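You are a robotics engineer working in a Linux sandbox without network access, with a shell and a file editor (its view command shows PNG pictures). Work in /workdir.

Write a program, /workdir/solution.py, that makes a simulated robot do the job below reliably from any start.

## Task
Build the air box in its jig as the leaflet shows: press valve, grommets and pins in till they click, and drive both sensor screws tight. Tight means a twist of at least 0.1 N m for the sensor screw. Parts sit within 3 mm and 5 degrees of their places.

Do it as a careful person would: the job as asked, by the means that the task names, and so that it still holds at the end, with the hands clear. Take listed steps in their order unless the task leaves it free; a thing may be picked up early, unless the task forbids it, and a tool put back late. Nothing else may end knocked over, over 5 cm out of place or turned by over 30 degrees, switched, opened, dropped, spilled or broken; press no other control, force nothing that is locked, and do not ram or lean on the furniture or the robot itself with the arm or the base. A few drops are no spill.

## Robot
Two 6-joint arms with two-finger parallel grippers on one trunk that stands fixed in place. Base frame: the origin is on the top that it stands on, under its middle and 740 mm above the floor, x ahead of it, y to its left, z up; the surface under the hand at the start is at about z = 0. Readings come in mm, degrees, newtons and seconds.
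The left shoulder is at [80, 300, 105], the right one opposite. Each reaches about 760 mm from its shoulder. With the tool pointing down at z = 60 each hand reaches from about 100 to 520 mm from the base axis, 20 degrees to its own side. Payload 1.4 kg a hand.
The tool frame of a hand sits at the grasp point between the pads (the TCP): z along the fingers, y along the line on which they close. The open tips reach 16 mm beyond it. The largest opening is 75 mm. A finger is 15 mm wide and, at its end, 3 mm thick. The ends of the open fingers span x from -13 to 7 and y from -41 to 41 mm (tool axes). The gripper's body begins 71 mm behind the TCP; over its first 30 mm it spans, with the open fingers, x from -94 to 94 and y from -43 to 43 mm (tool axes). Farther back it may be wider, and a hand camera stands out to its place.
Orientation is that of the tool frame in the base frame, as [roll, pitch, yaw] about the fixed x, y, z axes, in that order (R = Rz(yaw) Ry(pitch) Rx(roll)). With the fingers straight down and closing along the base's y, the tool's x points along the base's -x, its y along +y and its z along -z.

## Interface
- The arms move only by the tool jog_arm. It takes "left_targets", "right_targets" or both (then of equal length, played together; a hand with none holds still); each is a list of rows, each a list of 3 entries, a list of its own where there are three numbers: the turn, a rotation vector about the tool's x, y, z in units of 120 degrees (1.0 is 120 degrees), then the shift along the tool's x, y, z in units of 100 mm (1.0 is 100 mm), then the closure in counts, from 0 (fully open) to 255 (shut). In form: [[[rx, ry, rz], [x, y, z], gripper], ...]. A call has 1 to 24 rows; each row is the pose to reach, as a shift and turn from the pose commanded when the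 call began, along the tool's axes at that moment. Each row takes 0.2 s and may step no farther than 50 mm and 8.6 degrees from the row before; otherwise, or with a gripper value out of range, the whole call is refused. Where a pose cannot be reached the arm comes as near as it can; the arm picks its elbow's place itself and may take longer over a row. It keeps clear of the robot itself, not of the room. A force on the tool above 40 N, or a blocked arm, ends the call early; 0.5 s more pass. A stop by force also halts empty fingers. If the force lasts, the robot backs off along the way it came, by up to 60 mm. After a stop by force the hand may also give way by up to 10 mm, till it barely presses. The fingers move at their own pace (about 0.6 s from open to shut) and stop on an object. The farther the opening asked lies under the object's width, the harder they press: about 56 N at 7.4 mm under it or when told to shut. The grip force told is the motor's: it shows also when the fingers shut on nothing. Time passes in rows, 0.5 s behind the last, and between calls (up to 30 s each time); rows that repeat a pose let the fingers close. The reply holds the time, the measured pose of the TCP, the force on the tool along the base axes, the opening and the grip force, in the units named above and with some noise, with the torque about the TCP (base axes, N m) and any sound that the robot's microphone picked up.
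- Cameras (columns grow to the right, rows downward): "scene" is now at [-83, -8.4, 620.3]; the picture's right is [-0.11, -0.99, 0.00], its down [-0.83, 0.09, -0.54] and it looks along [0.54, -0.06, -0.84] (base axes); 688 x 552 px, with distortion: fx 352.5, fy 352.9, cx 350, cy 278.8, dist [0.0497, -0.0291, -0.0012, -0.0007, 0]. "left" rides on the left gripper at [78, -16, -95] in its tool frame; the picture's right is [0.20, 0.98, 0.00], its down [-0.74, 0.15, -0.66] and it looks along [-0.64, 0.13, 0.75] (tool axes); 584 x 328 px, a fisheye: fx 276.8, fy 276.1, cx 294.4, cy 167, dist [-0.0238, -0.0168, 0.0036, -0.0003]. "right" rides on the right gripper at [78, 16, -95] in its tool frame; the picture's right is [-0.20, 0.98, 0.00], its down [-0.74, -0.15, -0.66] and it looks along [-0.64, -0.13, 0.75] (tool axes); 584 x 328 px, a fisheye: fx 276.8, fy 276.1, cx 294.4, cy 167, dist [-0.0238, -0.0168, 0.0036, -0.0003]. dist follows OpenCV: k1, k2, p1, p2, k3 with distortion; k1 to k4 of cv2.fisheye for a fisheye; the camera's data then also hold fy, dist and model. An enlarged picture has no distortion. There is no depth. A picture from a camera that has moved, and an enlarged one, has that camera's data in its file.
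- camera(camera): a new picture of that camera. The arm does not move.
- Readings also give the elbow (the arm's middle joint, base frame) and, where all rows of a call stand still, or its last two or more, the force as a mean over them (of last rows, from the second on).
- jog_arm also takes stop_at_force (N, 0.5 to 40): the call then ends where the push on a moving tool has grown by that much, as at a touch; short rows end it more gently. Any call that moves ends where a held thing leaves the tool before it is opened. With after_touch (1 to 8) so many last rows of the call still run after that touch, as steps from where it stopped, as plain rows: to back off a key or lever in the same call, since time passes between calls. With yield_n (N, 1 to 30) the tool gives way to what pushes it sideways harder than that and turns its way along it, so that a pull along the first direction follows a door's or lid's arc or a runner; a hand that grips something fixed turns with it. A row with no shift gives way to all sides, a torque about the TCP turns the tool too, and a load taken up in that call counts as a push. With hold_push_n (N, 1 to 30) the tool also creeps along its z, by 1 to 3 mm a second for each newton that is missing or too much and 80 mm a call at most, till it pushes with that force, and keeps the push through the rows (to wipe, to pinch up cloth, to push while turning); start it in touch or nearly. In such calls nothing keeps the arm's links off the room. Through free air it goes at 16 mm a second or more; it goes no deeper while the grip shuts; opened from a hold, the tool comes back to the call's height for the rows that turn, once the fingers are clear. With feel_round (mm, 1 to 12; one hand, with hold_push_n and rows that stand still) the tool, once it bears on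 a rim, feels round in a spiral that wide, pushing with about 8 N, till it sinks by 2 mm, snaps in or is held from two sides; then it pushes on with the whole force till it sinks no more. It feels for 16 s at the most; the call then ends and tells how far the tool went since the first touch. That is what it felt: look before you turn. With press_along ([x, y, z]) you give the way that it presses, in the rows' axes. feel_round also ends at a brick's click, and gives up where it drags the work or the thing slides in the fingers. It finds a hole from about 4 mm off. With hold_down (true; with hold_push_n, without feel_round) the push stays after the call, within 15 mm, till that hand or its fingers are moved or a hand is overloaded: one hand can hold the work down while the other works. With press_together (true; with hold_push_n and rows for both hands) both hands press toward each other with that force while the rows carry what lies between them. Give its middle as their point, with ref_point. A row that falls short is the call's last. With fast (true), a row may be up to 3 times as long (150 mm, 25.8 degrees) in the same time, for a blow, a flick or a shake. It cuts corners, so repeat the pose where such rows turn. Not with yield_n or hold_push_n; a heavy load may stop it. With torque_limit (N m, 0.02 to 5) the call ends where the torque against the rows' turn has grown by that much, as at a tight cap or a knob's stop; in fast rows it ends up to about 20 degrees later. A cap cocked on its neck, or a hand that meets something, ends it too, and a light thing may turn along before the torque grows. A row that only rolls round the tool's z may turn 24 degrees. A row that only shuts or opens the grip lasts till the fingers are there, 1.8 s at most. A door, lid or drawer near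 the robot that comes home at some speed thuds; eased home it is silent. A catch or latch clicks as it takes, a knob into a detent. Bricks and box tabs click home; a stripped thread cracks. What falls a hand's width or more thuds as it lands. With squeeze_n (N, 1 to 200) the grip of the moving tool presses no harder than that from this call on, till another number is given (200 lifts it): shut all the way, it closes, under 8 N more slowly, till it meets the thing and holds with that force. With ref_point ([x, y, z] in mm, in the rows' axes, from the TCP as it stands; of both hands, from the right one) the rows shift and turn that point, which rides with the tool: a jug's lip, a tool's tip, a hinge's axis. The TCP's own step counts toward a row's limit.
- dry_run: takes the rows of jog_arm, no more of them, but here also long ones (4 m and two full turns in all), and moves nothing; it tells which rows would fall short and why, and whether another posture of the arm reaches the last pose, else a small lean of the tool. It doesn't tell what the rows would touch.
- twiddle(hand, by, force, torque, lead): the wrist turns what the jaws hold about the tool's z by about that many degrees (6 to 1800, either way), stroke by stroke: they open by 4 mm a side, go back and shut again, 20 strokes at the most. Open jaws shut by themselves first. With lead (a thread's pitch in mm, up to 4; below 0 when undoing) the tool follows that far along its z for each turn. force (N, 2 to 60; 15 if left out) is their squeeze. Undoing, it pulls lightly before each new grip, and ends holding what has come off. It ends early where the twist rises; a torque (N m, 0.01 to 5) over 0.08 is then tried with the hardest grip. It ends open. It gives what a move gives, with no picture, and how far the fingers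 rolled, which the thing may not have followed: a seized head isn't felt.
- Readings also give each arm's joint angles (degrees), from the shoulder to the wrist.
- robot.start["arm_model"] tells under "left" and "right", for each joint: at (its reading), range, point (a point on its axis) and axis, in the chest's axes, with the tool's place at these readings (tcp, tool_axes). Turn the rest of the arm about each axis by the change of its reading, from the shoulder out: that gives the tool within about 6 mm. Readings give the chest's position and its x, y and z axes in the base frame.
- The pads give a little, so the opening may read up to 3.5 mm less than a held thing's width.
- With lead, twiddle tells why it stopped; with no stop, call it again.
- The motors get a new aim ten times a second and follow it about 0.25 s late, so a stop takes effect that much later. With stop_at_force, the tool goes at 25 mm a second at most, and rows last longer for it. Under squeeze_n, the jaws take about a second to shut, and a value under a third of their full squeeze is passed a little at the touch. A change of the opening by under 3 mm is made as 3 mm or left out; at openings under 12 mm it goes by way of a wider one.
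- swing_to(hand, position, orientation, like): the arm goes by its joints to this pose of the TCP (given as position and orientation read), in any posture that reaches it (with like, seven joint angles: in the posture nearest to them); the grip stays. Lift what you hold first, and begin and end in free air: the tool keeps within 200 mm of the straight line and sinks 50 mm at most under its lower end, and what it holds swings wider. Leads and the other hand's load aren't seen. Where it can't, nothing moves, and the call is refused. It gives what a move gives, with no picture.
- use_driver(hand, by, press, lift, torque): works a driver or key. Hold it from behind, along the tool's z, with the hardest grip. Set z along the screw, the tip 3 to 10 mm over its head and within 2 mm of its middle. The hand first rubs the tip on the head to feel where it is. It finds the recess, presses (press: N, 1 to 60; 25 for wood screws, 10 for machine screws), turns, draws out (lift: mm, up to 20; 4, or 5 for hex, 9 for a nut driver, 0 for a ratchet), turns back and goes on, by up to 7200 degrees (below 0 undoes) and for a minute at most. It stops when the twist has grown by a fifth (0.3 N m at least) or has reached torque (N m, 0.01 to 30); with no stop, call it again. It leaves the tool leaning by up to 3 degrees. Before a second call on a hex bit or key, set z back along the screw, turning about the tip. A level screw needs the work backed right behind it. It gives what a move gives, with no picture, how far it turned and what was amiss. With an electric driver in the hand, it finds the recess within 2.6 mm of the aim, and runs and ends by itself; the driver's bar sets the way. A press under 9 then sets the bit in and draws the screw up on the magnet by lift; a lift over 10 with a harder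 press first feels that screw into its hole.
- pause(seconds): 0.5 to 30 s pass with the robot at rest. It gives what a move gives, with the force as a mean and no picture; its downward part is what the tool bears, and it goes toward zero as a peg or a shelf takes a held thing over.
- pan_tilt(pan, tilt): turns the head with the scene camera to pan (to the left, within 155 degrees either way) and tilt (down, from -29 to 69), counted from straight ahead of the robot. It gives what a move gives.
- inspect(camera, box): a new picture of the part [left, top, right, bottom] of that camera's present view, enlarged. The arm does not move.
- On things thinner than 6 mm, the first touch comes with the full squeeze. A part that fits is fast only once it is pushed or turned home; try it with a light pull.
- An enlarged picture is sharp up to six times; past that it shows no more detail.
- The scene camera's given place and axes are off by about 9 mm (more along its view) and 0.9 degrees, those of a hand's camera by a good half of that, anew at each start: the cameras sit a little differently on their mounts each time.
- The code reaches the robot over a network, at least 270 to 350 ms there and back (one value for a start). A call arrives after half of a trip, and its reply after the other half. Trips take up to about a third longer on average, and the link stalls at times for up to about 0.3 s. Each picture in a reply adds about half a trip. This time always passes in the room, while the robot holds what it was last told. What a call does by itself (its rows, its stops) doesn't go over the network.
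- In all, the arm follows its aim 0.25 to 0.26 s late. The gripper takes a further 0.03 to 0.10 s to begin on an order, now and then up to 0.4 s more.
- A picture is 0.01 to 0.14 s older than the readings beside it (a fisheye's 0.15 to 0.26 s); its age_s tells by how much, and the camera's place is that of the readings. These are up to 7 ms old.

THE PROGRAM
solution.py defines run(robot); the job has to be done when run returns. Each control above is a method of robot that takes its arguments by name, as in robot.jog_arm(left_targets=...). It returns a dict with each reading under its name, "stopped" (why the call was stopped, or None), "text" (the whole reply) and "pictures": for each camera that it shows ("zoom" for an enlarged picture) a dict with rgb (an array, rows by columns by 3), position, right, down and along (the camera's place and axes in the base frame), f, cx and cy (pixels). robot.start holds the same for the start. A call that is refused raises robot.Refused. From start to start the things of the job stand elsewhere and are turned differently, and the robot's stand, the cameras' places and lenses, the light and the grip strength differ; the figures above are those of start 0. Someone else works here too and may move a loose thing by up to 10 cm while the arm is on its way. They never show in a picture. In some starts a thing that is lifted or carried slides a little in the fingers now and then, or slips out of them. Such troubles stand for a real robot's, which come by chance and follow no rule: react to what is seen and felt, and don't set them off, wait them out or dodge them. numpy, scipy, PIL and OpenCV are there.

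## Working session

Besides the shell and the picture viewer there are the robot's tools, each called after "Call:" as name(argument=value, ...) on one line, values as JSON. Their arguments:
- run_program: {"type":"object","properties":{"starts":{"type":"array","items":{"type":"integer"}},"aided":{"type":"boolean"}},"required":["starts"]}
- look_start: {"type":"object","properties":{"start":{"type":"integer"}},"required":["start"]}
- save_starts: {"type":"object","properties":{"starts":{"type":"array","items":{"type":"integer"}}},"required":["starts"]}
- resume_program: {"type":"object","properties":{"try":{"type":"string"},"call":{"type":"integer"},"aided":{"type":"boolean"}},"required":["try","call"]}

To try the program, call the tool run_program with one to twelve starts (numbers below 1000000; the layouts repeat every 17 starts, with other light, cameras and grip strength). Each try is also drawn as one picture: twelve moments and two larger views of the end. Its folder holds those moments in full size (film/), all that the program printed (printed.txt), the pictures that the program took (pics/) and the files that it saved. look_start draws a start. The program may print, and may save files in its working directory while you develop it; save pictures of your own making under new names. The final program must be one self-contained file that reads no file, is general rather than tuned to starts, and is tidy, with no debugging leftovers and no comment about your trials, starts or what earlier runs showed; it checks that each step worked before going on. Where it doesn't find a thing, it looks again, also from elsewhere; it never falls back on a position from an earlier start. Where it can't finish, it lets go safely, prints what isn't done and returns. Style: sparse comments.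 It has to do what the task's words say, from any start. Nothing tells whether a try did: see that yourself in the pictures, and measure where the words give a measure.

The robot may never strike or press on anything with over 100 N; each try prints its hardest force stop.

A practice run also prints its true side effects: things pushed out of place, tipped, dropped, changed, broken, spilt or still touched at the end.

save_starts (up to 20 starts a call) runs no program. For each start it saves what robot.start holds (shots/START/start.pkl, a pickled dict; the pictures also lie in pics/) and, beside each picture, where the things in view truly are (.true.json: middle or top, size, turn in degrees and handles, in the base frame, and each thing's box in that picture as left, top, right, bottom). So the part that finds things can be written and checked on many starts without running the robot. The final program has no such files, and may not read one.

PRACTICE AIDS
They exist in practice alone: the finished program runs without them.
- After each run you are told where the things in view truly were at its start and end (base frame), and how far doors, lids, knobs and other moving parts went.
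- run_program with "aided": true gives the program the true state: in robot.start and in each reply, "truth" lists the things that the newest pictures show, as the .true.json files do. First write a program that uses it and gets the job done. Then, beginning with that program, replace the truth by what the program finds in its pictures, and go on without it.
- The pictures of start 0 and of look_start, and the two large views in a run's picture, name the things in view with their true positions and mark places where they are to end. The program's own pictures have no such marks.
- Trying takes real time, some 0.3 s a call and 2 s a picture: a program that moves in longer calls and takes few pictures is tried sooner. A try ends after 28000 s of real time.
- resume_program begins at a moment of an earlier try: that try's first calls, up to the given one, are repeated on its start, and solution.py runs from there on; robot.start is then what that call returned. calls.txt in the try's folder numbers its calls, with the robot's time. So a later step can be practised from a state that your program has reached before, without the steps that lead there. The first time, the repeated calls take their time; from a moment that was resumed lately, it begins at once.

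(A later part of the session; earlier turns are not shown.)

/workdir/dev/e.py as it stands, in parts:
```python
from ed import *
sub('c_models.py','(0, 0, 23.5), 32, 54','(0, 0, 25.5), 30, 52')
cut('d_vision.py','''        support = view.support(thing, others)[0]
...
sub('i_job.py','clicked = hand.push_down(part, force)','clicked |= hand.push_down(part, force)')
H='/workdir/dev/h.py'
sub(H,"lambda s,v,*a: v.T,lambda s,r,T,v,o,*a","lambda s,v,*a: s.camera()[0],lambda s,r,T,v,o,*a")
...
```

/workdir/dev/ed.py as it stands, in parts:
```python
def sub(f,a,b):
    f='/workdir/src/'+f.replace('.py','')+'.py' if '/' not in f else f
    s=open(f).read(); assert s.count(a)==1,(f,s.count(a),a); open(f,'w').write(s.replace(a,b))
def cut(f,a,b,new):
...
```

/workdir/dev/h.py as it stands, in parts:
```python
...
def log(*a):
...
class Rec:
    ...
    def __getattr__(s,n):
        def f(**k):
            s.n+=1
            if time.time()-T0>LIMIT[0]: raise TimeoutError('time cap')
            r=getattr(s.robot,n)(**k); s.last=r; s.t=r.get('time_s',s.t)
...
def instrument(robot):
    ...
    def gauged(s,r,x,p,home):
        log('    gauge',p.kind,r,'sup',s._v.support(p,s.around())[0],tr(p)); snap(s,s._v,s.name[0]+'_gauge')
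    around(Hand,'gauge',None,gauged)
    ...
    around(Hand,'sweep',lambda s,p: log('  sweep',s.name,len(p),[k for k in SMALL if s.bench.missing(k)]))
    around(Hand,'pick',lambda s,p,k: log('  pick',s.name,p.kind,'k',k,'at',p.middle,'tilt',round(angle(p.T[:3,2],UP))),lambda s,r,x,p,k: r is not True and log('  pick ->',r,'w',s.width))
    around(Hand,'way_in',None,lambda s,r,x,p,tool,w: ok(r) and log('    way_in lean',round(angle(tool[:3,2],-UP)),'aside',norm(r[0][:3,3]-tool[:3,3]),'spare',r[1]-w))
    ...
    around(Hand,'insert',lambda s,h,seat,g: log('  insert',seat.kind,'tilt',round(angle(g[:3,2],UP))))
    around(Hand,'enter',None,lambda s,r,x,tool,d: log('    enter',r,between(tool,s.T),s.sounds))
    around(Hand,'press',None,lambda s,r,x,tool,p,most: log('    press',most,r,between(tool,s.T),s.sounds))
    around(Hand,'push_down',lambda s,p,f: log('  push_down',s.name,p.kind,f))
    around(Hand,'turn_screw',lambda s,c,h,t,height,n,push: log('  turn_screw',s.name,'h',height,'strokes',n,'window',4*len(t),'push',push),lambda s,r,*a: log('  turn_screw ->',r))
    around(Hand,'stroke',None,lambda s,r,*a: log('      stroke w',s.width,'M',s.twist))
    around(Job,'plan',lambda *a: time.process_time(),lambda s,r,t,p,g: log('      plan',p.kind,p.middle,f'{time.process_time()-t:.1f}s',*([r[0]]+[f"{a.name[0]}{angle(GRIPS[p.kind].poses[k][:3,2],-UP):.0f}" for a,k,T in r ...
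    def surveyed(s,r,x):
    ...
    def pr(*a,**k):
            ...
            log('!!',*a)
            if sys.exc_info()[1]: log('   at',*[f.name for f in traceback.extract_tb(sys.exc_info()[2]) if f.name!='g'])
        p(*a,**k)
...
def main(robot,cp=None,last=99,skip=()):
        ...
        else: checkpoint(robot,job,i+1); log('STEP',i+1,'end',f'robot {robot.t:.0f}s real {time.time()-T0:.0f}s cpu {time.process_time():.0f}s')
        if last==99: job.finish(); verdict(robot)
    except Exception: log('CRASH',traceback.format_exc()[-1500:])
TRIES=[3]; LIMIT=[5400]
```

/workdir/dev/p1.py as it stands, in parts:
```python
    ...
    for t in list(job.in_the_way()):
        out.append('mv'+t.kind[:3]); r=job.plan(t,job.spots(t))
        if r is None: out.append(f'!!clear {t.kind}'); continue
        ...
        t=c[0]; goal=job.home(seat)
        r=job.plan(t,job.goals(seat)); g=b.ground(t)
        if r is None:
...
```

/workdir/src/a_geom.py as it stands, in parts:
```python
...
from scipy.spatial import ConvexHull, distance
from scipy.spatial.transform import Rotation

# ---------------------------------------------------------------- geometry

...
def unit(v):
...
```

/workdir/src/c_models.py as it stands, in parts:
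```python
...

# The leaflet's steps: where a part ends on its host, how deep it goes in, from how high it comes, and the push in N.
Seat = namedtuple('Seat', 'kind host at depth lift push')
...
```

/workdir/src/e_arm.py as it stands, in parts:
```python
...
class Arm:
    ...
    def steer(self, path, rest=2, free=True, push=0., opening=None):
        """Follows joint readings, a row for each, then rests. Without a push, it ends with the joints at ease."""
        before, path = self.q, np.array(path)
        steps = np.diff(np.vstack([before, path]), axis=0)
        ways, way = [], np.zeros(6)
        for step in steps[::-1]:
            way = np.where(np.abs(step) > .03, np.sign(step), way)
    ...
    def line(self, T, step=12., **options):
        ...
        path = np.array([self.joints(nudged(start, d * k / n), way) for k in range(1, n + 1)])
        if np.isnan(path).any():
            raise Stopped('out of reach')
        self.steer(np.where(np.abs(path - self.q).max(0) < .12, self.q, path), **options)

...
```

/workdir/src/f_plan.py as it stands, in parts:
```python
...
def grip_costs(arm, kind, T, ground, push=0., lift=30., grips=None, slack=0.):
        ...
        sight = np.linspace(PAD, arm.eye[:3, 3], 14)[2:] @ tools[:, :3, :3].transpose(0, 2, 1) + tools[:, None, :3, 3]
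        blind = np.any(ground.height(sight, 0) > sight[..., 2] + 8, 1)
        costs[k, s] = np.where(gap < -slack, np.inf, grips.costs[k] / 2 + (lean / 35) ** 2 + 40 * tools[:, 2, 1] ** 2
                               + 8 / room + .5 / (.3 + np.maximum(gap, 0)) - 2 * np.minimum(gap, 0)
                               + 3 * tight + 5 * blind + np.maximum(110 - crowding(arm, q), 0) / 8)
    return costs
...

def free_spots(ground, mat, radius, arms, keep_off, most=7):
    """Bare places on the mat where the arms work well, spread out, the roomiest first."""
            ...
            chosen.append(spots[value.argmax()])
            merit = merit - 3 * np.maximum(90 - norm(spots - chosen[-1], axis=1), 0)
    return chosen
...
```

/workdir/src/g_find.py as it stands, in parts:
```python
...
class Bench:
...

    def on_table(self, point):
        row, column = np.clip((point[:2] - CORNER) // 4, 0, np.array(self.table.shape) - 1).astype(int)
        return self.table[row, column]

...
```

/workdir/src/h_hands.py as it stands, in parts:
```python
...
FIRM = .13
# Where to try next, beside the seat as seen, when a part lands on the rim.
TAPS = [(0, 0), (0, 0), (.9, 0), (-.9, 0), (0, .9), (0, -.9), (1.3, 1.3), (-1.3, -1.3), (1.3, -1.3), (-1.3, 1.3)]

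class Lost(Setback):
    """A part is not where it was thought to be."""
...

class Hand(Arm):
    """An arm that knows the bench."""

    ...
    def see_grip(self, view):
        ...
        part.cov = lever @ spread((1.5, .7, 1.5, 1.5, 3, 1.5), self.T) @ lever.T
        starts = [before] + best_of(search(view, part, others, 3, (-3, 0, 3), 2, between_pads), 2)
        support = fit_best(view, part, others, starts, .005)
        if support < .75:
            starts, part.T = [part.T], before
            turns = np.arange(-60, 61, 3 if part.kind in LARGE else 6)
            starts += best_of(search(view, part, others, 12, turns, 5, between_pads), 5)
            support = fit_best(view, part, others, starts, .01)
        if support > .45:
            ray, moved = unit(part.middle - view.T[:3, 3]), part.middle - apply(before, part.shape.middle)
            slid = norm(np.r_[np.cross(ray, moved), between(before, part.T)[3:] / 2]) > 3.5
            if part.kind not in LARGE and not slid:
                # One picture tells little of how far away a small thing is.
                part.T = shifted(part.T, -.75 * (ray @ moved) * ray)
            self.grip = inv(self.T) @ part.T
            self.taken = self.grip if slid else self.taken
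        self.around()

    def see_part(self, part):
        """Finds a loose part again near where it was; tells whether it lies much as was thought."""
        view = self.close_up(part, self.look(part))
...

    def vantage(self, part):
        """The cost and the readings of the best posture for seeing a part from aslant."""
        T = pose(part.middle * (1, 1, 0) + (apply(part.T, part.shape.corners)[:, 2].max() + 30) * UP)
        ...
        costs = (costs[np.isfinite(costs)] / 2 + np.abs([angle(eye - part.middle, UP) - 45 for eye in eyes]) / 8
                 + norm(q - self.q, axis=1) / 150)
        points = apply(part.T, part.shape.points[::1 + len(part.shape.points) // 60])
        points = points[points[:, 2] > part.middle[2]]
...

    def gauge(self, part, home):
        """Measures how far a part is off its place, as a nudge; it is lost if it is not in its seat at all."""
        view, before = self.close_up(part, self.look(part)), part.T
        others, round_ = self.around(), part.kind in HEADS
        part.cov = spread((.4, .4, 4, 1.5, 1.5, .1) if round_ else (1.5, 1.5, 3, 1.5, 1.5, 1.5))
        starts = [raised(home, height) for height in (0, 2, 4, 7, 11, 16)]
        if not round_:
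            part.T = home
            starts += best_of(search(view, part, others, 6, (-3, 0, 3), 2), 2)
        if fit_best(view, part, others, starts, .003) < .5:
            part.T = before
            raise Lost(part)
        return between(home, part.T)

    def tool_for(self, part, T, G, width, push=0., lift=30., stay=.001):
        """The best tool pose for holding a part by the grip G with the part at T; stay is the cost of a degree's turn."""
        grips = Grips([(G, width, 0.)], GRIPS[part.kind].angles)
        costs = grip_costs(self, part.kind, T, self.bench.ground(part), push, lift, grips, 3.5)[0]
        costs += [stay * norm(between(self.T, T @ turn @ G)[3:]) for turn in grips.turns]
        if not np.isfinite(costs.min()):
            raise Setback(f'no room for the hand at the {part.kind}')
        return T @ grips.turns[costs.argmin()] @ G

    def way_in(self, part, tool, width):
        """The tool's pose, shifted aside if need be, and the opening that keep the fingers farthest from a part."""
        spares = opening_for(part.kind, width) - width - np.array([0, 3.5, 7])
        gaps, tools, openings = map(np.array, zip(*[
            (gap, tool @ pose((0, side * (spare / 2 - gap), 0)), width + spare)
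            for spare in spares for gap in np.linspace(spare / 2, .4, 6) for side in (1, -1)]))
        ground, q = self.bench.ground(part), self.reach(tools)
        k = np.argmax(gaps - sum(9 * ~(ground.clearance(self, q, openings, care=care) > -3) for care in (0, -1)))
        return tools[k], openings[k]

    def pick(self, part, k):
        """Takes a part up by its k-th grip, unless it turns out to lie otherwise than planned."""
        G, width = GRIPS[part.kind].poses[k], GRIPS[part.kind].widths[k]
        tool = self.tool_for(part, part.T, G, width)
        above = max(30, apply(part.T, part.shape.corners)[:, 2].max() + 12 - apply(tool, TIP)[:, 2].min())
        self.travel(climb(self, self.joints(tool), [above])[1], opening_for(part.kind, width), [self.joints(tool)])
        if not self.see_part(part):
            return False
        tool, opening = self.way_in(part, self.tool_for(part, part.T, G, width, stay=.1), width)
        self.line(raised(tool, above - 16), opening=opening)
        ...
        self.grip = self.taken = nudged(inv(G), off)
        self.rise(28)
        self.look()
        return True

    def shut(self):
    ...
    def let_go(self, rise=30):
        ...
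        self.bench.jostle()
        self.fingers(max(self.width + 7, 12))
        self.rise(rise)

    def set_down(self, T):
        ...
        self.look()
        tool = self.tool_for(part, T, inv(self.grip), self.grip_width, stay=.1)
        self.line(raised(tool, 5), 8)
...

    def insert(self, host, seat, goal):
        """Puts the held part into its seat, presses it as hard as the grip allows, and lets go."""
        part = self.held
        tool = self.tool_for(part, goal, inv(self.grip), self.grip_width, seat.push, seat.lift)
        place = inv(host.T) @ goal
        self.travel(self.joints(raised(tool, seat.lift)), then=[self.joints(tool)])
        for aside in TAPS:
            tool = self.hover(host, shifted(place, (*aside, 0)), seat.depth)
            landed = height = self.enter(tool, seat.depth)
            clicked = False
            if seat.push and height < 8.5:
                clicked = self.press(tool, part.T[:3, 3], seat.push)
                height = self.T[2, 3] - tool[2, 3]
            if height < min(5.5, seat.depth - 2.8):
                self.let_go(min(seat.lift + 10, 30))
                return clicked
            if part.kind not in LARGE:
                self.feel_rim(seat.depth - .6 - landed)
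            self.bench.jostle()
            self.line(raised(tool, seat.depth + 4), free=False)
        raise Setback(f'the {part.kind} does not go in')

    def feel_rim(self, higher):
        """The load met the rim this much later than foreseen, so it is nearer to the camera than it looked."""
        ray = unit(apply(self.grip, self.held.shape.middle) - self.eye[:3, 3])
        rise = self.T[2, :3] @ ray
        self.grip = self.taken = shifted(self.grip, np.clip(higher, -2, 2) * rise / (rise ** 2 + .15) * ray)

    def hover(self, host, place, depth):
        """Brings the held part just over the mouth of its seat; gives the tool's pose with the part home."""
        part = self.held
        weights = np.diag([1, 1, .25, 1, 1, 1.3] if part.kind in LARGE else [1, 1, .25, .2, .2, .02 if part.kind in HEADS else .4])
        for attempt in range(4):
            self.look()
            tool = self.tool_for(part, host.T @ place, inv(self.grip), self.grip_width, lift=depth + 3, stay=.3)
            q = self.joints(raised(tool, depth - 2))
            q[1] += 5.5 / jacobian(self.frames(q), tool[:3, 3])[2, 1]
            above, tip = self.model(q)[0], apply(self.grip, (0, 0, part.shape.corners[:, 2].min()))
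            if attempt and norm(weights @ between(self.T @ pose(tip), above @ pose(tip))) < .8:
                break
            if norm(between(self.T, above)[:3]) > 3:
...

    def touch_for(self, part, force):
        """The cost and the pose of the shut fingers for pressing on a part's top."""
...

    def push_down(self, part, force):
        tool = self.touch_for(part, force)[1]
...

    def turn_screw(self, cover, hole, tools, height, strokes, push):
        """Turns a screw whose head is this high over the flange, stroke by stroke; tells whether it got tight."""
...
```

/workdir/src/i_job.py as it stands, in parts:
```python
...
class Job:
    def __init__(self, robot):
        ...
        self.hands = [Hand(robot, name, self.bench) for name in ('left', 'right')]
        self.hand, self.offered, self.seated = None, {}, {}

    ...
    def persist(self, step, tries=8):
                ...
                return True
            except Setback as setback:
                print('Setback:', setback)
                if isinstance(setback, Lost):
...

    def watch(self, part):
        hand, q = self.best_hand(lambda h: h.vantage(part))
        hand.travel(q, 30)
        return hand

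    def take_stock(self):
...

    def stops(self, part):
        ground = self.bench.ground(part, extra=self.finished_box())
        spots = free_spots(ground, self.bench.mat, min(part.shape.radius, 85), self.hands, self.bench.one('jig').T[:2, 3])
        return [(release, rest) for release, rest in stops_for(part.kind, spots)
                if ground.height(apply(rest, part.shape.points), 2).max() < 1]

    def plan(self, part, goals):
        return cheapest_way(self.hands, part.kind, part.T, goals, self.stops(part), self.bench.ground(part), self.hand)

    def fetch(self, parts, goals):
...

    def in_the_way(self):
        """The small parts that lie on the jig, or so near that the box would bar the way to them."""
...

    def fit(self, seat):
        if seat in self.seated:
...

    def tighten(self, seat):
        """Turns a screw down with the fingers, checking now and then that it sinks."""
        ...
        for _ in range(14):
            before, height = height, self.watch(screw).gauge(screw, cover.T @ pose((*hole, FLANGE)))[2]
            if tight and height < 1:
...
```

View /workdir/pics/m.png

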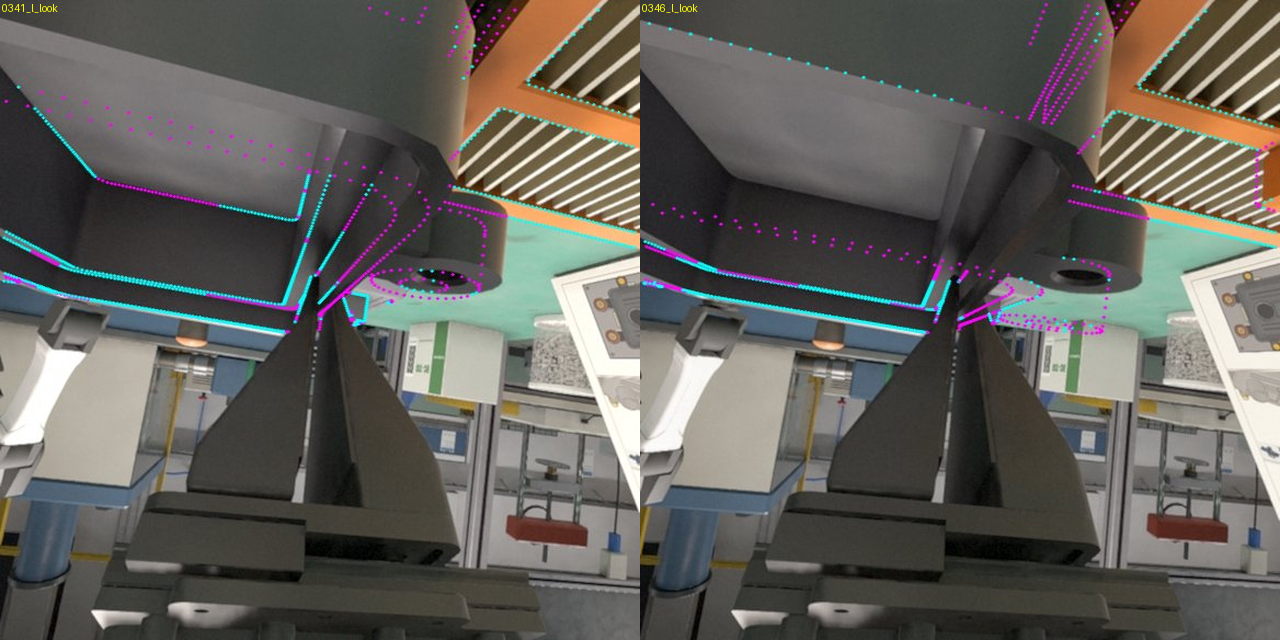

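```bash
cd /workdir/dev; cat > e1.py <<'F'
from ed import *
sub('a_geom','from scipy.spatial.transform import Rotation\n','from scipy.spatial.transform import Rotation\nfrom scipy.special import expit\n')
cut('c_models',"# The leaflet's steps",'BORES =','''# The leaflet's steps: where a part ends on its host, how deep it goes in, how high it may stay once it has found its
# way, from how far aside it does, from how high it comes, and the push in N.
Seat = namedtuple('Seat', 'kind host at depth stop mouth lift push')
SEATS = [Seat('housing', 'jig', (0, 0, 12), 16, 2.5, 2.5, 28, 0),
         Seat('valve', 'housing', (*BOSS, 12), 7.2, 6.3, 1.6, 20, 30),
         *[Seat('grommet', 'housing', (*ear, 55), 11, 7.5, 1.7, 23, 30) for ear in EARS],
         Seat('filter', 'housing', (0, 0, 25.5), 30, 4, 2.3, 52, 0),
         Seat('cover', 'housing', (0, 0, 63), 7, 2.8, 2, 24, 0),
         *[Seat('pin', 'cover', (*lug, 13), 16, 12, 2.1, 26, 30) for lug in LUGS],
         Seat('sensor', 'cover', (*SOCKET, 65), 23.7, 18, 1.5, 32, 14),
         *[Seat('screw', 'cover', (*hole, 75.4), 7, 4.3, 1.6, 15, 0) for hole in SCREW_HOLES]]
''')
sub('e_arm','''        before, path = self.q, np.array(path)
''','''        before, path = self.q, np.array(path)
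        if np.isnan(path).any():
            raise Stopped('out of reach')
''')
sub('e_arm','''        if np.isnan(path).any():
            raise Stopped('out of reach')
        self.steer(np.where''','''        self.steer(np.where''')
sub('f_plan','''        blind = np.any(ground.height(sight, 0) > sight[..., 2] + 8, 1)
''','''        blind = np.any(ground.height(sight, 0) > sight[..., 2] + 8, 1)
        if kind in LARGE:
            blind = blind + np.maximum(.6 - unit(sight[:, -1] - sight[:, 0])[:, 2], 0)
''')
cut('h_hands','# Where to try next','class Lost','\n\n')
sub('h_hands','''class Hand(Arm):
''','''class Cramped(Setback):
    """There is no room for the hand."""


class Hunch:
    """What a held part may be off by against its seat, most of all along the camera's ray, as weighted samples."""

    def __init__(self, seat, ray, doubt, chance):
        self.errors = doubt * (chance.normal(0, .8, (3000, 3)) + chance.normal(0, 2.2, (3000, 1)) * ray)
        self.seat, self.weights = seat, np.full(3000, 1 / 3000)

    def best_aim(self):
        """The shift that is likeliest to find the seat, and how unsure its height is."""
        hits = distance.cdist(self.errors[:500, :2], self.errors[:, :2]) < self.seat.mouth - .3
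        shares = hits[np.argmax(hits @ self.weights)] * self.weights
        error = np.average(self.errors, 0, shares)
        return -error, math.sqrt(np.average((self.errors[:, 2] - error[2]) ** 2, 0, shares))

    def felt(self, off, stop):
        """Takes in where the part came to rest; gives the chance that it is in its seat, no higher than stop."""
        true, depth = self.errors + off, self.seat.depth

        def anywhere(low, high):
            return expit((true[:, 2] - low) * 2) * expit((high - true[:, 2]) * 2) / (high - low)

        enters = .01 + .9 * expit((self.seat.mouth - norm(true[:, :2], axis=1)) / .3)
        inside = self.weights * enters * anywhere(-2, stop)
        caught = .3 * np.exp(-.6 * (true[:, 2] - depth) ** 2) + .3 * anywhere(stop, depth + 2) + 3e-4
        weights = inside + self.weights * (1 - enters) * caught
        self.weights = weights / weights.sum()
        return inside.sum() / weights.sum()


class Hand(Arm):
''')
cut('h_hands','''        starts = [before] + best_of(search(view, part, others, 3,''','''    def see_part(''','''        starts = [before] + best_of(search(view, part, others, 3, (-3, 0, 3), 2, between_pads), 2)
        support = near = fit_best(view, part, others, starts, .005)
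        if support < .75:
            best, part.T = part.T, before
            turns = np.arange(-60, 61, 3 if part.kind in LARGE else 6)
            support = fit_best(view, part, others, best_of(search(view, part, others, 12, turns, 5, between_pads), 5))
            if support < near + .12:
                support, part.T = near, best
        if support > (.75 if part.kind in LARGE and support == near else .5):
            ray, moved = unit(part.middle - view.T[:3, 3]), part.middle - apply(before, part.shape.middle)
            slid = norm(np.r_[np.cross(ray, moved), between(before, part.T)[3:] / 2]) > 3.5
            if part.kind not in LARGE and not slid:
                # One picture tells little of how far away a small thing is.
                part.T = shifted(part.T, -.8 * (ray @ moved) * ray)
            self.grip = inv(self.T) @ part.T
            self.taken = self.grip if slid else self.taken
        self.around()

''')
sub('h_hands','''    def vantage(self, part):
        """The cost and the readings of the best posture for seeing a part from aslant."""''','''    def vantage(self, part, shunned=()):
        """The cost and the readings of the best posture for seeing a part from aslant, away from the shunned places."""''')
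sub('h_hands','''                 + norm(q - self.q, axis=1) / 150)
''','''                 + norm(q - self.q, axis=1) / 150 + sum(np.maximum(90 - norm(eyes - p, axis=1), 0) / 8 for p in shunned))
''')
cut('h_hands','    def gauge(self, part, home):','    def way_in(','''    def gauge(self, part, home):
        """Fits a part that should be in its seat, be it high or leaning; tells whether it is there."""
        view, before = self.close_up(part, self.look(part)), part.T
        others, round_ = self.around(), part.kind in HEADS
        part.T, part.cov = home, spread((.4, .4, 4, 1.5, 1.5, .1) if round_ else (1.5, 1.5, 3, 1.5, 1.5, 1.5))
        starts = [raised(home, height) for height in (0, 2, 4, 7, 11, 16) + (-4, -7) * (part.kind == 'screw')]
        starts += [] if round_ else best_of(search(view, part, others, 6, (-3, 0, 3), 2), 2)
        support = fit_best(view, part, others, starts, .003)
        if support < .72:
            straight, found = part.T, []
            for way, tilt, height in itertools.product(range(0, 360, 45), (10, 20) if round_ else (3, 6), (4, 9)):
                part.T = home @ pose(R=rot(rz(way) @ (tilt, 0, 0))) @ pose(height * UP)
                found += search(view, part, others, 3)
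            part.cov = spread((2, 2, 3, 4, 4, .1 if round_ else 2))
            leaning = fit_best(view, part, others, best_of(found, 6))
            support, part.T = (leaning, part.T) if leaning > support + .1 else (support, straight)
        if support > .5 and (part.kind in ('housing', 'cover', 'screw')
                             or self.bench.colour_share(view, part, self.grey, others) > .3):
            return True
        part.T = before
        return False

    def tool_for(self, part, T, G, width, push=0., lift=30., slack=3.5, like=None):
        """The best tool pose for holding a part by the grip G with the part at T; one much like a known one will do."""
        grips = Grips([(G, width, 0.)], GRIPS[part.kind].angles)
        tools = T @ grips.turns @ G
        changes = np.array([norm(between(self.T if like is None else like, tool)) for tool in tools])
        if like is not None and changes.min() < 7:
            return tools[changes.argmin()]
        costs = grip_costs(self, part.kind, T, self.bench.ground(part), push, lift, grips, slack)[0]
        if not np.isfinite(costs.min()):
            raise Cramped(f'no room for the hand at the {part.kind}')
        return tools[np.argmin(costs + changes * (.001 if like is None else .2))]

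''')
sub('h_hands','def pick(self, part, k):','def pick(self, part, k, slack):')
sub('h_hands','tool = self.tool_for(part, part.T, G, width)\n','tool = self.tool_for(part, part.T, G, width, slack=slack)\n')
sub('h_hands','self.tool_for(part, part.T, G, width, stay=.1)','self.tool_for(part, part.T, G, width, slack=slack, like=tool)')
sub('h_hands','self.grip_width, stay=.1)','self.grip_width, like=tool)')
sub('h_hands','''        self.fingers(max(self.width + 7, 12))
''','''        self.play([self.q + self.lag(0)] * 3, [self.opening] * 2 + [max(self.width + 7, 12)])
''')
cut('h_hands','    def insert(self','    def touch_for(','''    def insert(self, host, seat, goal):
        """Feels the held part into its seat, presses it as hard as the grip allows and lets go; tells whether it clicked."""
        part, place, self.sounds = self.held, inv(host.T) @ goal, ''
        tool = self.tool_for(part, goal, inv(self.grip), self.grip_width, seat.push, seat.lift)
        self.travel(self.joints(raised(tool, seat.lift)), then=[self.joints(tool)])
        for doubt in (1, 1.4, 1.8):
            for first in (True, False):
                self.look()
                tool = self.tool_for(part, host.T @ place, inv(self.grip), self.grip_width, lift=seat.depth + 3, like=tool)
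                if first:
                    self.line(raised(tool, seat.depth + 7), 8)
            if self.feel_way(tool, seat, host.T[:3, 1] * (-1 if seat.at[1] > 0 else 1), doubt):
                self.let_go(min(seat.lift + 10, 30))
                return self.clicked
            self.bench.jostle()
            self.line(raised(tool, seat.depth + 9), free=False)
        raise Setback(f'the {part.kind} does not go in')

    def feel_way(self, tool, seat, inward, doubt):
        """Tries the held part at the likeliest places round the tool's pose at home; tells whether it went in.

        Where the picture leaves its height open, a long shank first touches the face beside the hole.
        """
        tip = apply(self.grip, (0, 0, self.held.shape.corners[:, 2].min()))
        hunch = Hunch(seat, tool[:3, :3] @ unit(tip - self.eye[:3, 3]), doubt, self.chance)

        def off():
            return apply(self.T, tip) - apply(tool, tip) + .6 * UP

        for attempt in range(8):
            shift, unsure = hunch.best_aim()
            beside = not attempt and unsure > 1.2 and seat.kind in ('pin', 'screw')
            aim = shifted(tool, shift + beside * (seat.mouth + 3) * inward)
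            self.tap(aim, tip, seat.depth, unsure)
            for _ in range(0 if beside and off()[2] > seat.depth - 5 else 6):
                height = off()[2] - shift[2]
                self.stir(aim, tip, min(7, height + 1.5), 2.5 * (seat.kind in SMALL), 1 if seat.kind == 'screw' else 1.5)
                if self.clicked or not 1.2 < off()[2] - shift[2] < height - 2:
                    break
            likely = hunch.felt(off(), seat.stop)
            if seat.push and likely > .15 and not self.clicked:
                if not self.press(aim, tip, seat.push):
                    return False
                likely = hunch.felt(off(), seat.stop if likely > .9 else 3)
            if self.clicked or likely > .9:
                return True
        return False

    @property
    def clicked(self):
        return bool(re.search('snap|click', self.sounds))

    def tap(self, tool, tip, depth, unsure):
        """Brings the held part over the mouth of its seat, and lowers it a little way in with one joint alone."""
        kind, over = self.held.kind, 4 + 1.3 * unsure
        q = self.joints(raised(tool, depth - 1))
        rate = jacobian(self.frames(q), apply(tool, tip))[2, 1]
        above = self.model(q + (0, over / rate, 0, 0, 0, 0))[0]
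        self.line(above, 4, free=self.T[2, 3] > above[2, 3] - 2)
        self.settle(above, tip, np.diag([1, 1, .25, 1, 1, 1.3] if kind in LARGE else [1, 1, .25, .2, .2, .02 if kind in HEADS else .4]),
                    .6, 4)
        sink = (apply(tool, tip)[2] + depth - 4.5 - .7 * unsure - apply(self.T, tip)[2]) / rate
        with suppress(Stopped):
            self.steer([self.q + (0, sink * k / 4, 0, 0, 0, 0) for k in (1, 2, 3, 4)], free=False)

    def stir(self, tool, tip, sink, force, sway):
        """Lowers a point of the tool and bears down on it, while a sideways force goes round to free it from edges."""
        point = apply(self.T, tip)
        start = shifted(tool, point - apply(tool, tip))
        path = [self.joints(raised(start, -sink * min(k / 8, 1))) for k in range(1, 12)]
        forces = [rz(50 * k) @ (sway * (k < 9), 0, -force) for k in range(11)]
        with suppress(Stopped):
            self.steer(path, rest=1, free=False, push=wind_up(self.frames(self.q), np.array(forces), point))

    def press(self, tool, tip, most):
        """Pushes a point of the tool down, harder and harder, until something clicks; tells whether it kept its footing."""
        point, home = apply(self.T, tip), apply(tool, tip)
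        q = self.joints(shifted(tool, point - home - np.clip(point[2] - home[2], 0, 6) * UP))
        with suppress(Stopped):
            for force in np.linspace(0, most, math.ceil(most / 7) + 1)[1:]:
                self.steer([q], rest=3, free=False, push=wind_up(self.frames(q), -force * UP, point))
                now = apply(self.T, tip)
                footing = norm((now - point)[:2]) < 9 and now[2] > home[2] - 7
                if self.clicked or not footing:
                    return self.clicked or footing
        return True

''')
cut('h_hands','    def push_down(','    def turn_screw(','''    def push_down(self, part, force, high):
        """Presses a part that stands this high with the shut fingers; tells whether it clicked."""
        tool = self.touch_for(part, force)[1]
        tip, self.sounds = apply(inv(tool) @ part.T, TOPS[part.kind]), ''
        self.travel(self.joints(raised(tool, 14)), 0, [self.joints(tool)])
        self.look()
        self.line(raised(tool, 4), 6)
        self.settle(raised(tool, 4), tip, np.diag([1, 1, .3, .1, .1, .1]), .8, 3)
        self.line(raised(tool, -2.5), 3, free=False)
        self.stir(tool, tip, 2, 4, 1.5)
        self.press(raised(tool, -high - 1), tip, force)
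        self.bench.jostle()
        self.steer([self.q], rest=0, free=False)
        self.rise(25)
        return self.clicked

''')
# job
sub('i_job','self.hand, self.offered, self.seated = None, {}, {}','self.hand, self.tried, self.seated = None, set(), {}')
sub('i_job','''            except Setback as setback:
                print('Setback:', setback)''','''            except Exception as setback:
                print('Setback:', setback)''')
sub('i_job','''    def watch(self, part):
        hand, q = self.best_hand(lambda h: h.vantage(part))
        hand.travel(q, 30)
        return hand
''','''    def watch(self, part, shunned=()):
        hand, q = self.best_hand(lambda h: h.vantage(part, shunned))
        hand.travel(q, 30)
        return hand

    def gauge(self, part, home):
        """How far a part is off its place, as a nudge; it is lost if it is seen there from neither of two sides."""
        shunned = []
        for _ in range(2):
            hand = self.watch(part, shunned)
            if hand.gauge(part, home):
                return between(home, part.T)
            shunned.append(hand.camera()[0][:3, 3])
        raise Lost(part)
''')
cut('i_job','    def plan(self, part, goals):','    def in_the_way(','''    def plan(self, part, goals, slack):
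        return cheapest_way(self.hands, part.kind, part.T, goals, self.stops(part), self.bench.ground(part), self.hand, slack)

    def fetch(self, parts, goals):
        """Takes up the part that is easiest to bring to one of the goals; gives the hand and that goal's pose."""
        slack = 2.5
        for _ in range(14):
            ways = [(way, part) for part in parts if (way := self.plan(part, goals(), slack))]
            if not ways and slack > 8:
                break
            if not ways:
                slack *= 2
                continue
            (_, ((hand, k, T), *later)), part = min(ways, key=lambda w: w[0][0])
            if self.use(hand):
                blame = np.exp(-.1 * (np.arange(len(hand.handicap[part.kind])) - k) ** 2)
                hand.handicap[part.kind] += 3 * blame
                with suppress(Cramped):
                    taken = hand.pick(part, k, slack + 1)
                    hand.handicap[part.kind] -= 3 * blame
                if hand.held and not later:
                    return hand, T
                if hand.held:
                    hand.set_down(T)
                    hand.see_part(part)
                    parts = [part]
        raise Setback(f'no way to move the {parts[0].kind}')

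''')
sub('i_job','taken = hand.pick(part, k, slack + 1)','hand.pick(part, k, slack + 1)')
sub('h_hands','''        if not self.see_part(part):
            return False
''','''        if not self.see_part(part):
            return
''')
sub('h_hands','''        self.rise(28)
        self.look()
        return True
''','''        self.rise(28)
        self.look()
''')
cut('i_job','    def fit(self, seat):','    def tighten(','''    def occupant(self, seat):
        """The part that an earlier attempt has left in a seat, if any."""
        part = Thing(SHAPES[seat.kind], self.home(seat), seat.kind)
        near = [t for t in self.bench.loose(seat.kind) if norm(t.middle - part.middle) < 25]
        if seat not in self.tried or not (near or self.bench.missing(seat.kind)):
            return None
        before = self.bench.things
        self.bench.things = [t for t in before if t not in near] + [part]
        try:
            self.gauge(part, part.T)
            return part
        except Lost:
            self.bench.things = before
            return near[0] if near else None

    def fit(self, seat):
        if seat in self.seated:
            return
        if seat.host != 'jig' and not self.bench.all(seat.host):
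            raise Setback(f'the {seat.host} is missing')
        if seat.kind == 'housing' and seat not in self.tried:
            self.make_room()
        part = self.occupant(seat)
        for attempt in range(4):
            clicked = False
            if attempt or not part:
                hand, goal = self.fetch([part] if part else self.candidates(seat.kind), partial(self.goals, seat))
                part = hand.held
                self.tried.add(seat)
                clicked = hand.insert(self.bench.one(seat.host), seat, goal)
            elif norm(between(self.home(seat), part.T)[:2]) > 6:
                continue
            if self.secure(part, seat, clicked):
                self.seated[seat] = part
                return self.bench.fitted.append(part)
        raise Setback(f'the {seat.kind} is not home')

    def secure(self, part, seat, clicked):
        """Presses on a part's top unless it is home or lies askew; tells whether it is home."""
        for force in (28, 36, 44, 0):
            home = self.home(seat)
            if seat.kind == 'filter' and home[:3, 0] @ part.T[:3, 0] < 0:
                home = home @ pose(R=rz(180))
            off = self.gauge(part, home)
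            high = off[2] + norm(off[3:5]) * DEG * part.shape.radius / 2 * (seat.kind not in HEADS)
            if norm(off[:2]) > 3 or norm(off[3:5]) > 12 or abs(off[5]) > 4 and seat.kind not in HEADS:
                return False
            if high < 1.5 and (clicked or seat.push < 20 or force != 28):
                part.T = pose(part.T[:3, 3] - off[2] * UP, rz(off[5]) @ home[:3, :3])
                part.cov = spread((.7, .7, .3, .15, .15, .4))
                return True
            if force:
                force = force if seat.push else force / 3
                hand, _ = self.best_hand(lambda h: h.touch_for(part, force))
                clicked |= hand.push_down(part, force, max(off[2], 0))
        return False

''')
sub('i_job','self.watch(screw).gauge(screw, cover.T @ pose((*hole, FLANGE)))[2]','self.gauge(screw, cover.T @ pose((*hole, FLANGE)))[2]')
F
python3 e1.py; grep -n "Setback" ../src/i_job.py; cat eng.py | head -20
```

```text
26:                print('Setback:', setback)
47:                with suppress(Setback):
51:                with suppress(Setback):
63:            raise Setback('no bare place on the bench')
83:                raise Setback('neither hand can get there')
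167:        raise Setback(f'no way to move the {parts[0].kind}')
201:            raise Setback(f'no {kind} is to be seen')
223:            raise Setback(f'the {seat.host} is missing')
239:        raise Setback(f'the {seat.kind} is not home')
276:        raise Setback('the screw does not get tight')
import os,glob
for _f in sorted(glob.glob(''+os.environ.get('SRC','/workdir/src')+'/*.py')): exec(compile(open(_f).read(),_f,'exec'))
np.set_printoptions(precision=2,suppress=True,linewidth=200)
def overlay(view,things,others=(),gain=1,zoom=1):
    im=(255*(view.rgb/255.)**(1/gain)).astype('u1')
    im=cv2.resize(im,None,fx=zoom,fy=zoom,interpolation=cv2.INTER_CUBIC)
    for t in things:
        p,u=view.visible(t,list(things)+list(others),3000)
        if len(p)==0: continue
        px,n=view.normals(apply(t.T,p),u@t.T[:3,:3].T); o,s=view.nearest_edges(px,n,1.5)
        for (x,y),a,b in zip((px+.5)*zoom-.5,o,s):
            cv2.circle(im,(int(x*16),int(y*16)),8*zoom+6,(0,255,255) if abs(a)<1.2 and b>.1 else (255,0,255),-1,cv2.LINE_AA,4)
    return im
```

```bash
cd /workdir/dev; cat > e1.py <<'F'
from ed import *
s=open('/workdir/src/i_job.py').read().replace('with suppress(Setback):','with suppress(Exception):'); open('/workdir/src/i_job.py','w').write(s)
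sub('h_hands','min(7, height + 1.5)','np.clip(height + 1.5, 1, 7)')
H='/workdir/dev/h.py'
sub(H,"raise TimeoutError('time cap')","raise KeyboardInterrupt('time cap')")
sub(H,"except Exception: log('CRASH'","except BaseException: log('CRASH'")
sub(H,"""lambda s,p,k: log('  pick',s.name,p.kind,'k',k,'at',p.middle,'tilt',round(angle(p.T[:3,2],UP))),lambda s,r,x,p,k: r is not True and log(""","""lambda s,p,k,sl: log('  pick',s.name,p.kind,'k',k,'at',p.middle,'tilt',round(angle(p.T[:3,2],UP)),*['slack',sl]*(sl>4)),lambda s,r,x,p,k,sl: not s.held and log(""")
cut(H,"    around(Hand,'enter'","    around(Hand,'turn_screw'","""    def now(s,tool,tip):
        keep=robot.truth; robot.truth=things_of(robot.last) or keep
        out=[apply(s.T,tip)-apply(tool,tip),between(tool,s.T)[3:],s.sounds.replace('heard: ',' '),tr(s.held,s.T@s.grip) if s.held else '']; robot.truth=keep
        return out
    around(Hand,'feel_way',lambda s,tool,seat,i,d: log('  feel_way',d,'ray',tool[:3,:3]@unit(PAD-s.eye[:3,3]),'lean',round(angle(tool[:3,2],-UP))),lambda s,r,*a: log('  feel_way ->',r,s.clicked))
    around(Hand,'tap',None,lambda s,r,x,tool,tip,d,u: log('    tap',*now(s,tool,tip)))
    around(Hand,'stir',None,lambda s,r,x,tool,tip,*a: log('    stir',*now(s,tool,tip)))
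    around(Hand,'press',None,lambda s,r,x,tool,tip,most: log('    press',most,r,*now(s,tool,tip)))
    around(Hunch,'felt',None,lambda s,r,x,off,stop: log('   felt',off,'P',r,'err',s.weights@s.errors))
    around(Hand,'push_down',lambda s,p,f,h: log('  push_down',s.name,p.kind,f,h))
""")
sub(H,"log('    gauge',p.kind,r,'sup'","log('    gauge',p.kind,r,between(home,p.T),'sup'")
sub(H,"lambda s,r,t,p,g: log('      plan'","lambda s,r,t,p,g,sl: log('      plan'")
sub(H,"if sys.exc_info()[1]: log('   at',*[f.name for f in traceback.extract_tb(sys.exc_info()[2]) if f.name!='g'])","if sys.exc_info()[1]: log('   at',*[f.name for f in traceback.extract_tb(sys.exc_info()[2]) if f.name!='g']); isinstance(sys.exc_info()[1],Setback) or log('CRASH',traceback.format_exc()[-900:])")
sub(H,"if last==99: job.finish(); verdict(robot)","if last==99: job.finish()\n        verdict(robot)")
sub('/workdir/dev/p1.py',"job.spots(t))","job.spots(t),2.5)")
sub('/workdir/dev/p1.py',"job.goals(seat));","job.goals(seat),2.5);")
F
python3 e1.py; (python3 p1.py 0 1 2 3 4 5 6 7 8 > /tmp/p1a.txt & python3 p1.py 9 10 11 12 13 14 15 16 > /tmp/p1b.txt; wait); cat /tmp/p1a.txt /tmp/p1b.txt | cut -c1-420
```

```text
0 27s mvval | mvpin | gro 18 l140@[396,356] l60 | pin 23 r90@[153,29] l60 | pin 21 l95@[146,120] r45 | scr 15 r75@[153,120] l50
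1 21s mvsen | mvpin | mvscr | mvscr | pin 18 r130@[152,30] l45 | pin 18 l100@[110,-136] r55
2 23s mvsen | mvpin | mvscr | pin 17 r90@[86,-640] r55 | scr 34 r80
3 20s mvval | mvpin | mvpin | pin 18 l45 | pin 14 l70 | pin 15 l55
4 33s mvgro | mvscr | mvscr | cov 20 r38@[136,-756] r15 | pin 21 r115@[107,-567] r45 | pin 13 l80 | pin 25 l85@[110,140] r55
5 24s mvval | mvgro | mvpin | mvscr | pin 18 l100@[110,612] l55 | scr 15 l80@[115,625] l40
6 15s mvpin | mvscr | pin 24 r90@[372,-278] r60 | pin 13 l70
7 26s mvsen | mvpin | mvpin | mvscr | mvscr | pin 17 l50 | scr 15 r75@[153,120] l50
8 36s mvsen | mvgro | mvgro | mvscr | pin 27 l55 | pin 22 l90@[408,302] l55 | pin 17 l85@[164,-114] r60 | scr 14 r80@[144,-23] l45 | scr 19 r100@[201,-495] r40
9 35s mvsen | mvval | mvpin | mvpin | mvscr | mvscr | pin 20 l105@[287,377] l55 | pin 21 r105@[148,30] l50 | scr 15 r75@[133,116] l50
10 18s mvsen | mvval | mvgro | pin 25 l95@[263,429] l55 | pin 25 l90@[129,135] r50
11 26s mvval | mvpin | mvpin | mvscr | cov 13 r15@[220,-644] r0 | pin 31 l90@[124,114] r45 | scr 16 r70@[133,116] l50
12 33s mvval | mvpin | mvscr | pin 14 l70 | pin 16 r95@[173,-19] l65 | pin 12 r70 | pin 19 r95@[78,-560] r55 | scr 15 r75@[183,-13] l50
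13 38s mvgro | mvpin | mvpin | mvscr | val 28 l140@[412,294] l50@[380,384] l10 | pin 16 r85@[130,116] l60 | pin 12 l80 | pin 17 l80 | scr 15 r75@[153,120] l50
14 30s mvval | mvgro | mvpin | mvscr | !!cover[ 499. -482.   39.]([0, 6, 11, 16]) | pin 16 l110@[265,427] l60 | pin 19 l70@[347,393] l55 | scr 15 r75@[145,128] l50
15 30s mvsen | mvgro | mvpin | mvscr | cov 18 r15@[128,-112] r8 | pin 16 r100@[152,26] r45 | pin 17 r80@[140,-62] l45 | pin 18 l95@[146,120] r45 | scr 15 r75@[153,120] l50 | scr 12 r60
16 38s mvsen | mvpin | mvpin | val 29 r135@[114,-636] r50@[112,-636] r5 | pin 19 r105@[203,25] l45 | pin 20 r95@[162,104] l60 | pin 17 r90@[110,-636] r55 | scr 21 r75@[183,-13] l50 | scr 28 l105@[180,-21] r35
```

```bash
cd /workdir/dev; cat > q7.py <<'F'
from p1 import *
job,b=scene(14)
for t in list(job.in_the_way()):
    r=job.plan(t,job.spots(t),2.5); t.T=r[1][-1][2]
for seat in SEATS[:6]:
    t=b.loose(seat.kind)[0]; t.T=job.home(seat); b.fitted.append(t)
t=b.one('cover'); seat=SEATS[6]; g=b.ground(t); a=job.hands[1]
def ks(T,*h,**k): return np.nonzero(np.isfinite(grip_costs(a,'cover',T,g,*h,**k).min(1)))[0].tolist()
print(heading(t.T[:3,0]),ks(t.T,slack=2.5),ks(job.home(seat),0,24))
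for rel,rest in job.stops(t): print(rel[:2,3].round(),round(heading(rel[:3,0])),ks(rel))
print([(x.kind,x.middle[:2].round().tolist()) for x in b.things if x not in b.fitted])
F
python3 q7.py | cut -c1-600
```

```text
Traceback (most recent call last):
  File "/workdir/dev/q7.py", line 6, in <module>
    t=b.loose(seat.kind)[0]; t.T=job.home(seat); b.fitted.append(t)
      ~~~~~~~~~~~~~~~~~~^^^
IndexError: list index out of range
```

```bash
cd /workdir/dev; sed -i 's/^    t=b.loose(seat.kind)\[0\]; t.T=job.home(seat); b.fitted.append(t)/    for t in b.loose(seat.kind)[:1]: t.T=job.home(seat); b.fitted.append(t)/' q7.py; python3 q7.py | cut -c1-700
```

```text
-32.0 [1, 2, 3, 4, 5, 6] [10, 11, 12, 13, 14, 15, 16, 17, 25, 26, 27, 28, 29, 30, 31, 32]
[416. 400.] 135 []
[416. 400.] -45 []
[452. 300.] 90 []
[452. 300.] -90 []
[('pole', [0.0, 0.0]), ('base', [60.0, 300.0]), ('base', [60.0, -300.0]), ('jig', [335.0, -100.0]), ('rack', [295.0, 205.0]), ('stand', [295.0, -390.0]), ('cover', [499.0, -482.0]), ('sensor', [119.0, -136.0]), ('pin', [259.0, 74.0]), ('pin', [334.0, 69.0]), ('pin', [167.0, 229.0]), ('pin', [268.0, -568.0]), ('screw', [112.0, -636.0]), ('screw', [163.0, -33.0]), ('x', [700.0, 400.0]), ('x', [704.0, -75.0])]
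```

```bash
cd /workdir/dev; cat > e1.py <<'F'
from ed import *
cut('i_job','    def stops(self, part):','    def plan(','''    def stops(self, part):
        ground, large = self.bench.ground(part, extra=self.finished_box()), part.kind in LARGE
        spots = free_spots(ground, self.bench.mat, 58 if large else part.shape.radius, self.hands,
                           self.bench.one('jig').T[:2, 3], 24 if large else 7)
        outline = part.shape.points[::1 + len(part.shape.points) // 500]
        return [(release, rest) for release, rest in stops_for(part.kind, spots)
                if ground.height(apply(rest, outline), 2).max() < 1 and self.bench.on_table(apply(rest, outline)).all()]

''')
sub('i_job','''        outline = part.shape.points[::1 + len(part.shape.points) // 500]
        return [(release, rest) for release, rest in stops_for(part.kind, spots)
                if ground.height(apply(rest, outline), 2).max() < 1 and self.bench.on_table(apply(rest, outline)).all()]
''','''        return [(release, rest) for release, rest in stops_for(part.kind, spots)
                if ground.height(points := apply(rest, part.shape.points), 2).max() < 1 and self.bench.on_table(points).all()]
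''')
sub('g_find','''    def on_table(self, point):
        row, column = np.clip((point[:2] - CORNER) // 4, 0, np.array(self.table.shape) - 1).astype(int)
''','''    def on_table(self, points):
        row, column = np.clip((points[..., :2] - CORNER) // 4, 0, np.array(self.table.shape) - 1).astype(int).T
''')
sub('f_plan','keep_off, most=7):','keep_off, most):')
sub('f_plan','merit = merit - 3 * np.maximum(90 - norm(spots - chosen[-1], axis=1), 0)','merit = merit - 300 * np.maximum(1 - norm(spots - chosen[-1], axis=1) * math.sqrt(most) / 240, 0)')
F
python3 e1.py; python3 q7.py | cut -c1-100 | grep -v "\[\]$"; python3 p1.py 14 4 15 11| cut -c1-300
```

```text
-32.0 [1, 2, 3, 4, 5, 6] [10, 11, 12, 13, 14, 15, 16, 17, 25, 26, 27, 28, 29, 30, 31, 32]
[ 128. -476.] 0 [1, 2, 3, 4, 5, 6, 7, 8, 9, 10, 16, 17, 18, 19, 20, 21, 22, 23, 24, 38, 39, 40, 41, 
[ 128. -476.] 90 [17, 18, 19, 20, 21, 32, 33, 34, 35, 36, 37, 38, 39, 40, 43, 44, 45, 46, 47, 48, 49
[ 128. -476.] 180 [6, 7, 8, 9, 10, 11, 12, 13, 14, 15, 16, 17, 18, 19, 20, 21, 22, 32, 33, 34, 35, 3
[ 128. -476.] -90 [7, 8, 9, 10, 26, 27, 28, 29, 30, 31, 32, 33, 34, 35, 36, 37, 38, 46, 47, 48, 49, 
[460. 260.] 180 [41]
[ 460. -444.] 0 [6, 7, 8, 34, 35, 36, 37, 38, 39, 40, 41, 42, 43, 44, 45, 46]
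[ 460. -444.] 90 [6, 7, 8, 9, 10, 11, 12, 13, 14, 15, 16, 17, 18, 45, 46, 47, 48]
[ 460. -444.] 180 [15, 16, 17, 25, 26, 27, 28, 29, 30, 31, 32, 33, 34, 35, 47, 48, 49, 50, 51, 52, 5
[ 460. -444.] -90 [0, 1, 2, 3, 4, 5, 6, 7, 8, 9, 16, 17, 18, 19, 20, 21, 22, 23, 24, 30, 31, 32]
[('pole', [0.0, 0.0]), ('base', [60.0, 300.0]), ('base', [60.0, -300.0]), ('jig', [335.0, -100.0]), 
14 27s mvval | mvgro | mvpin | mvscr | cov 13 r15@[128,-476] r8 | pin 16 l110@[265,427] l60 | pin 19 l70@[347,393] l55 | scr 15 r75@[141,132] l50
4 30s mvgro | mvscr | mvscr | cov 20 r38@[132,-748] r8 | pin 21 r115@[107,-567] r45 | pin 13 l80 | pin 25 l85@[110,140] r55
15 29s mvsen | mvgro | mvpin | mvscr | cov 13 r8@[124,-132] r15 | pin 16 r100@[152,26] r45 | pin 17 r80@[140,-62] l45 | pin 18 l95@[146,120] r45 | scr 15 r75@[153,120] l50 | scr 12 r60
11 25s mvval | mvpin | mvpin | mvscr | cov 13 r15@[448,-380] r8 | pin 11 l75 | pin 31 l90@[124,114] r45 | scr 15 r70@[133,120] l50
```

```bash
cd /workdir
cat > solution.py <<'F'
import os, sys
os.environ['OPENBLAS_NUM_THREADS'] = os.environ['OMP_NUM_THREADS'] = '1'
sys.path.insert(0, '/workdir/dev')
import h
def run(robot):
    s = int(os.getcwd().split('start')[-1].split('_')[0]); h.LIMIT[0] = 3300
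    if s in (136, 138, 139, 143, 146): h.main(robot, None, 11, (2, 3, 4, 5, 6))
    else: h.main(robot, None, 99, (2, 3, 4, 5, 6, 8, 9, 10, 11))
F
cd dev; python3 - <<'F'
from h import *
# smoke test of the insertion code with a perfect arm
h,v=restore(128,329); j=h.job
class Bot:
    n=0; last={}; truth=[]; Refused=KeyError
def play(aims,openings=None):
    q=np.array(aims[-1]); assert np.isfinite(np.array(aims)).all(); h.aim=q; h.q=q-h.lag(0)
h.play=play; h.check=lambda *a:None; h.look=lambda *a:None; h.call=lambda *a,**k:None
instrument(Bot); R_[0]=Bot
os.chdir('/tmp'); open('log.txt','w')
seat=SEATS[2]; p=h.held
try: print(h.insert(j.bench.one('housing'),seat,j.home(seat)))
except Setback as e: print(e)
h.held=None; p.T=j.home(seat); h.push_down(p,28,2)
print(open('log.txt').read()[:1500])
F
```

```text
the grommet does not go in
   0   insert grommet tilt 0
   0   feel_way 1 ray [0.5 0.5 -0.7] lean 11
   0       settle 0.15
   0     tap [-0.3 -0.6 5.6] [-0.5 0.6 -1.3]  
   0     stir [-0.9 -3.6 -4.7] [-0.2 -0.0 0.4]  
   0    felt [-1.0 -3.7 -4.1] P 0.39 err [-0.4 -0.5 0.9]
   0     press 30 False [-3.4 -11.3 -15.2] [-1.3 1.1 -1.0]  
   0   feel_way -> False False
   0   feel_way 1.40 ray [0.5 0.5 -0.7] lean 11
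   0       settle 0.02
   0     tap [-0.3 -0.4 5.3] [-0.6 0.5 0.1]  
   0     stir [-3.4 -1.7 -5.0] [-0.5 -0.3 0.0]  
   0    felt [-3.6 -2.0 -4.0] P 0.51 err [-0.6 -0.7 1.6]
   0     press 30 False [-7.8 -7.6 -15.6] [-1.0 1.4 0.4]  
   0   feel_way -> False False
   0   feel_way 1.80 ray [0.5 0.5 -0.7] lean 11
   0       settle 0.05
   0     tap [-0.3 -0.5 5.0] [-0.7 0.5 0.0]  
   0     stir [-5.6 0.1 -5.4] [0.1 0.4 1.2]  
   0    felt [-5.3 0.3 -4.9] P 0.43 err [-0.9 -1.0 1.9]
   0     press 30 False [-11.5 -4.8 -16.0] [-1.6 0.6 0.0]  
   0   feel_way -> False False
   0 !! the grommet does not go in
   0    at <module> insert
   0   push_down right grommet 28 2
   0       settle 0.23
   0     stir [-5.8 0.1 -10.3] [-0.4 0.4 0.0]  
   0     press 28 False [-12.5 -2.8 -19.3] [-1.3 1.0 -0.0]  
```

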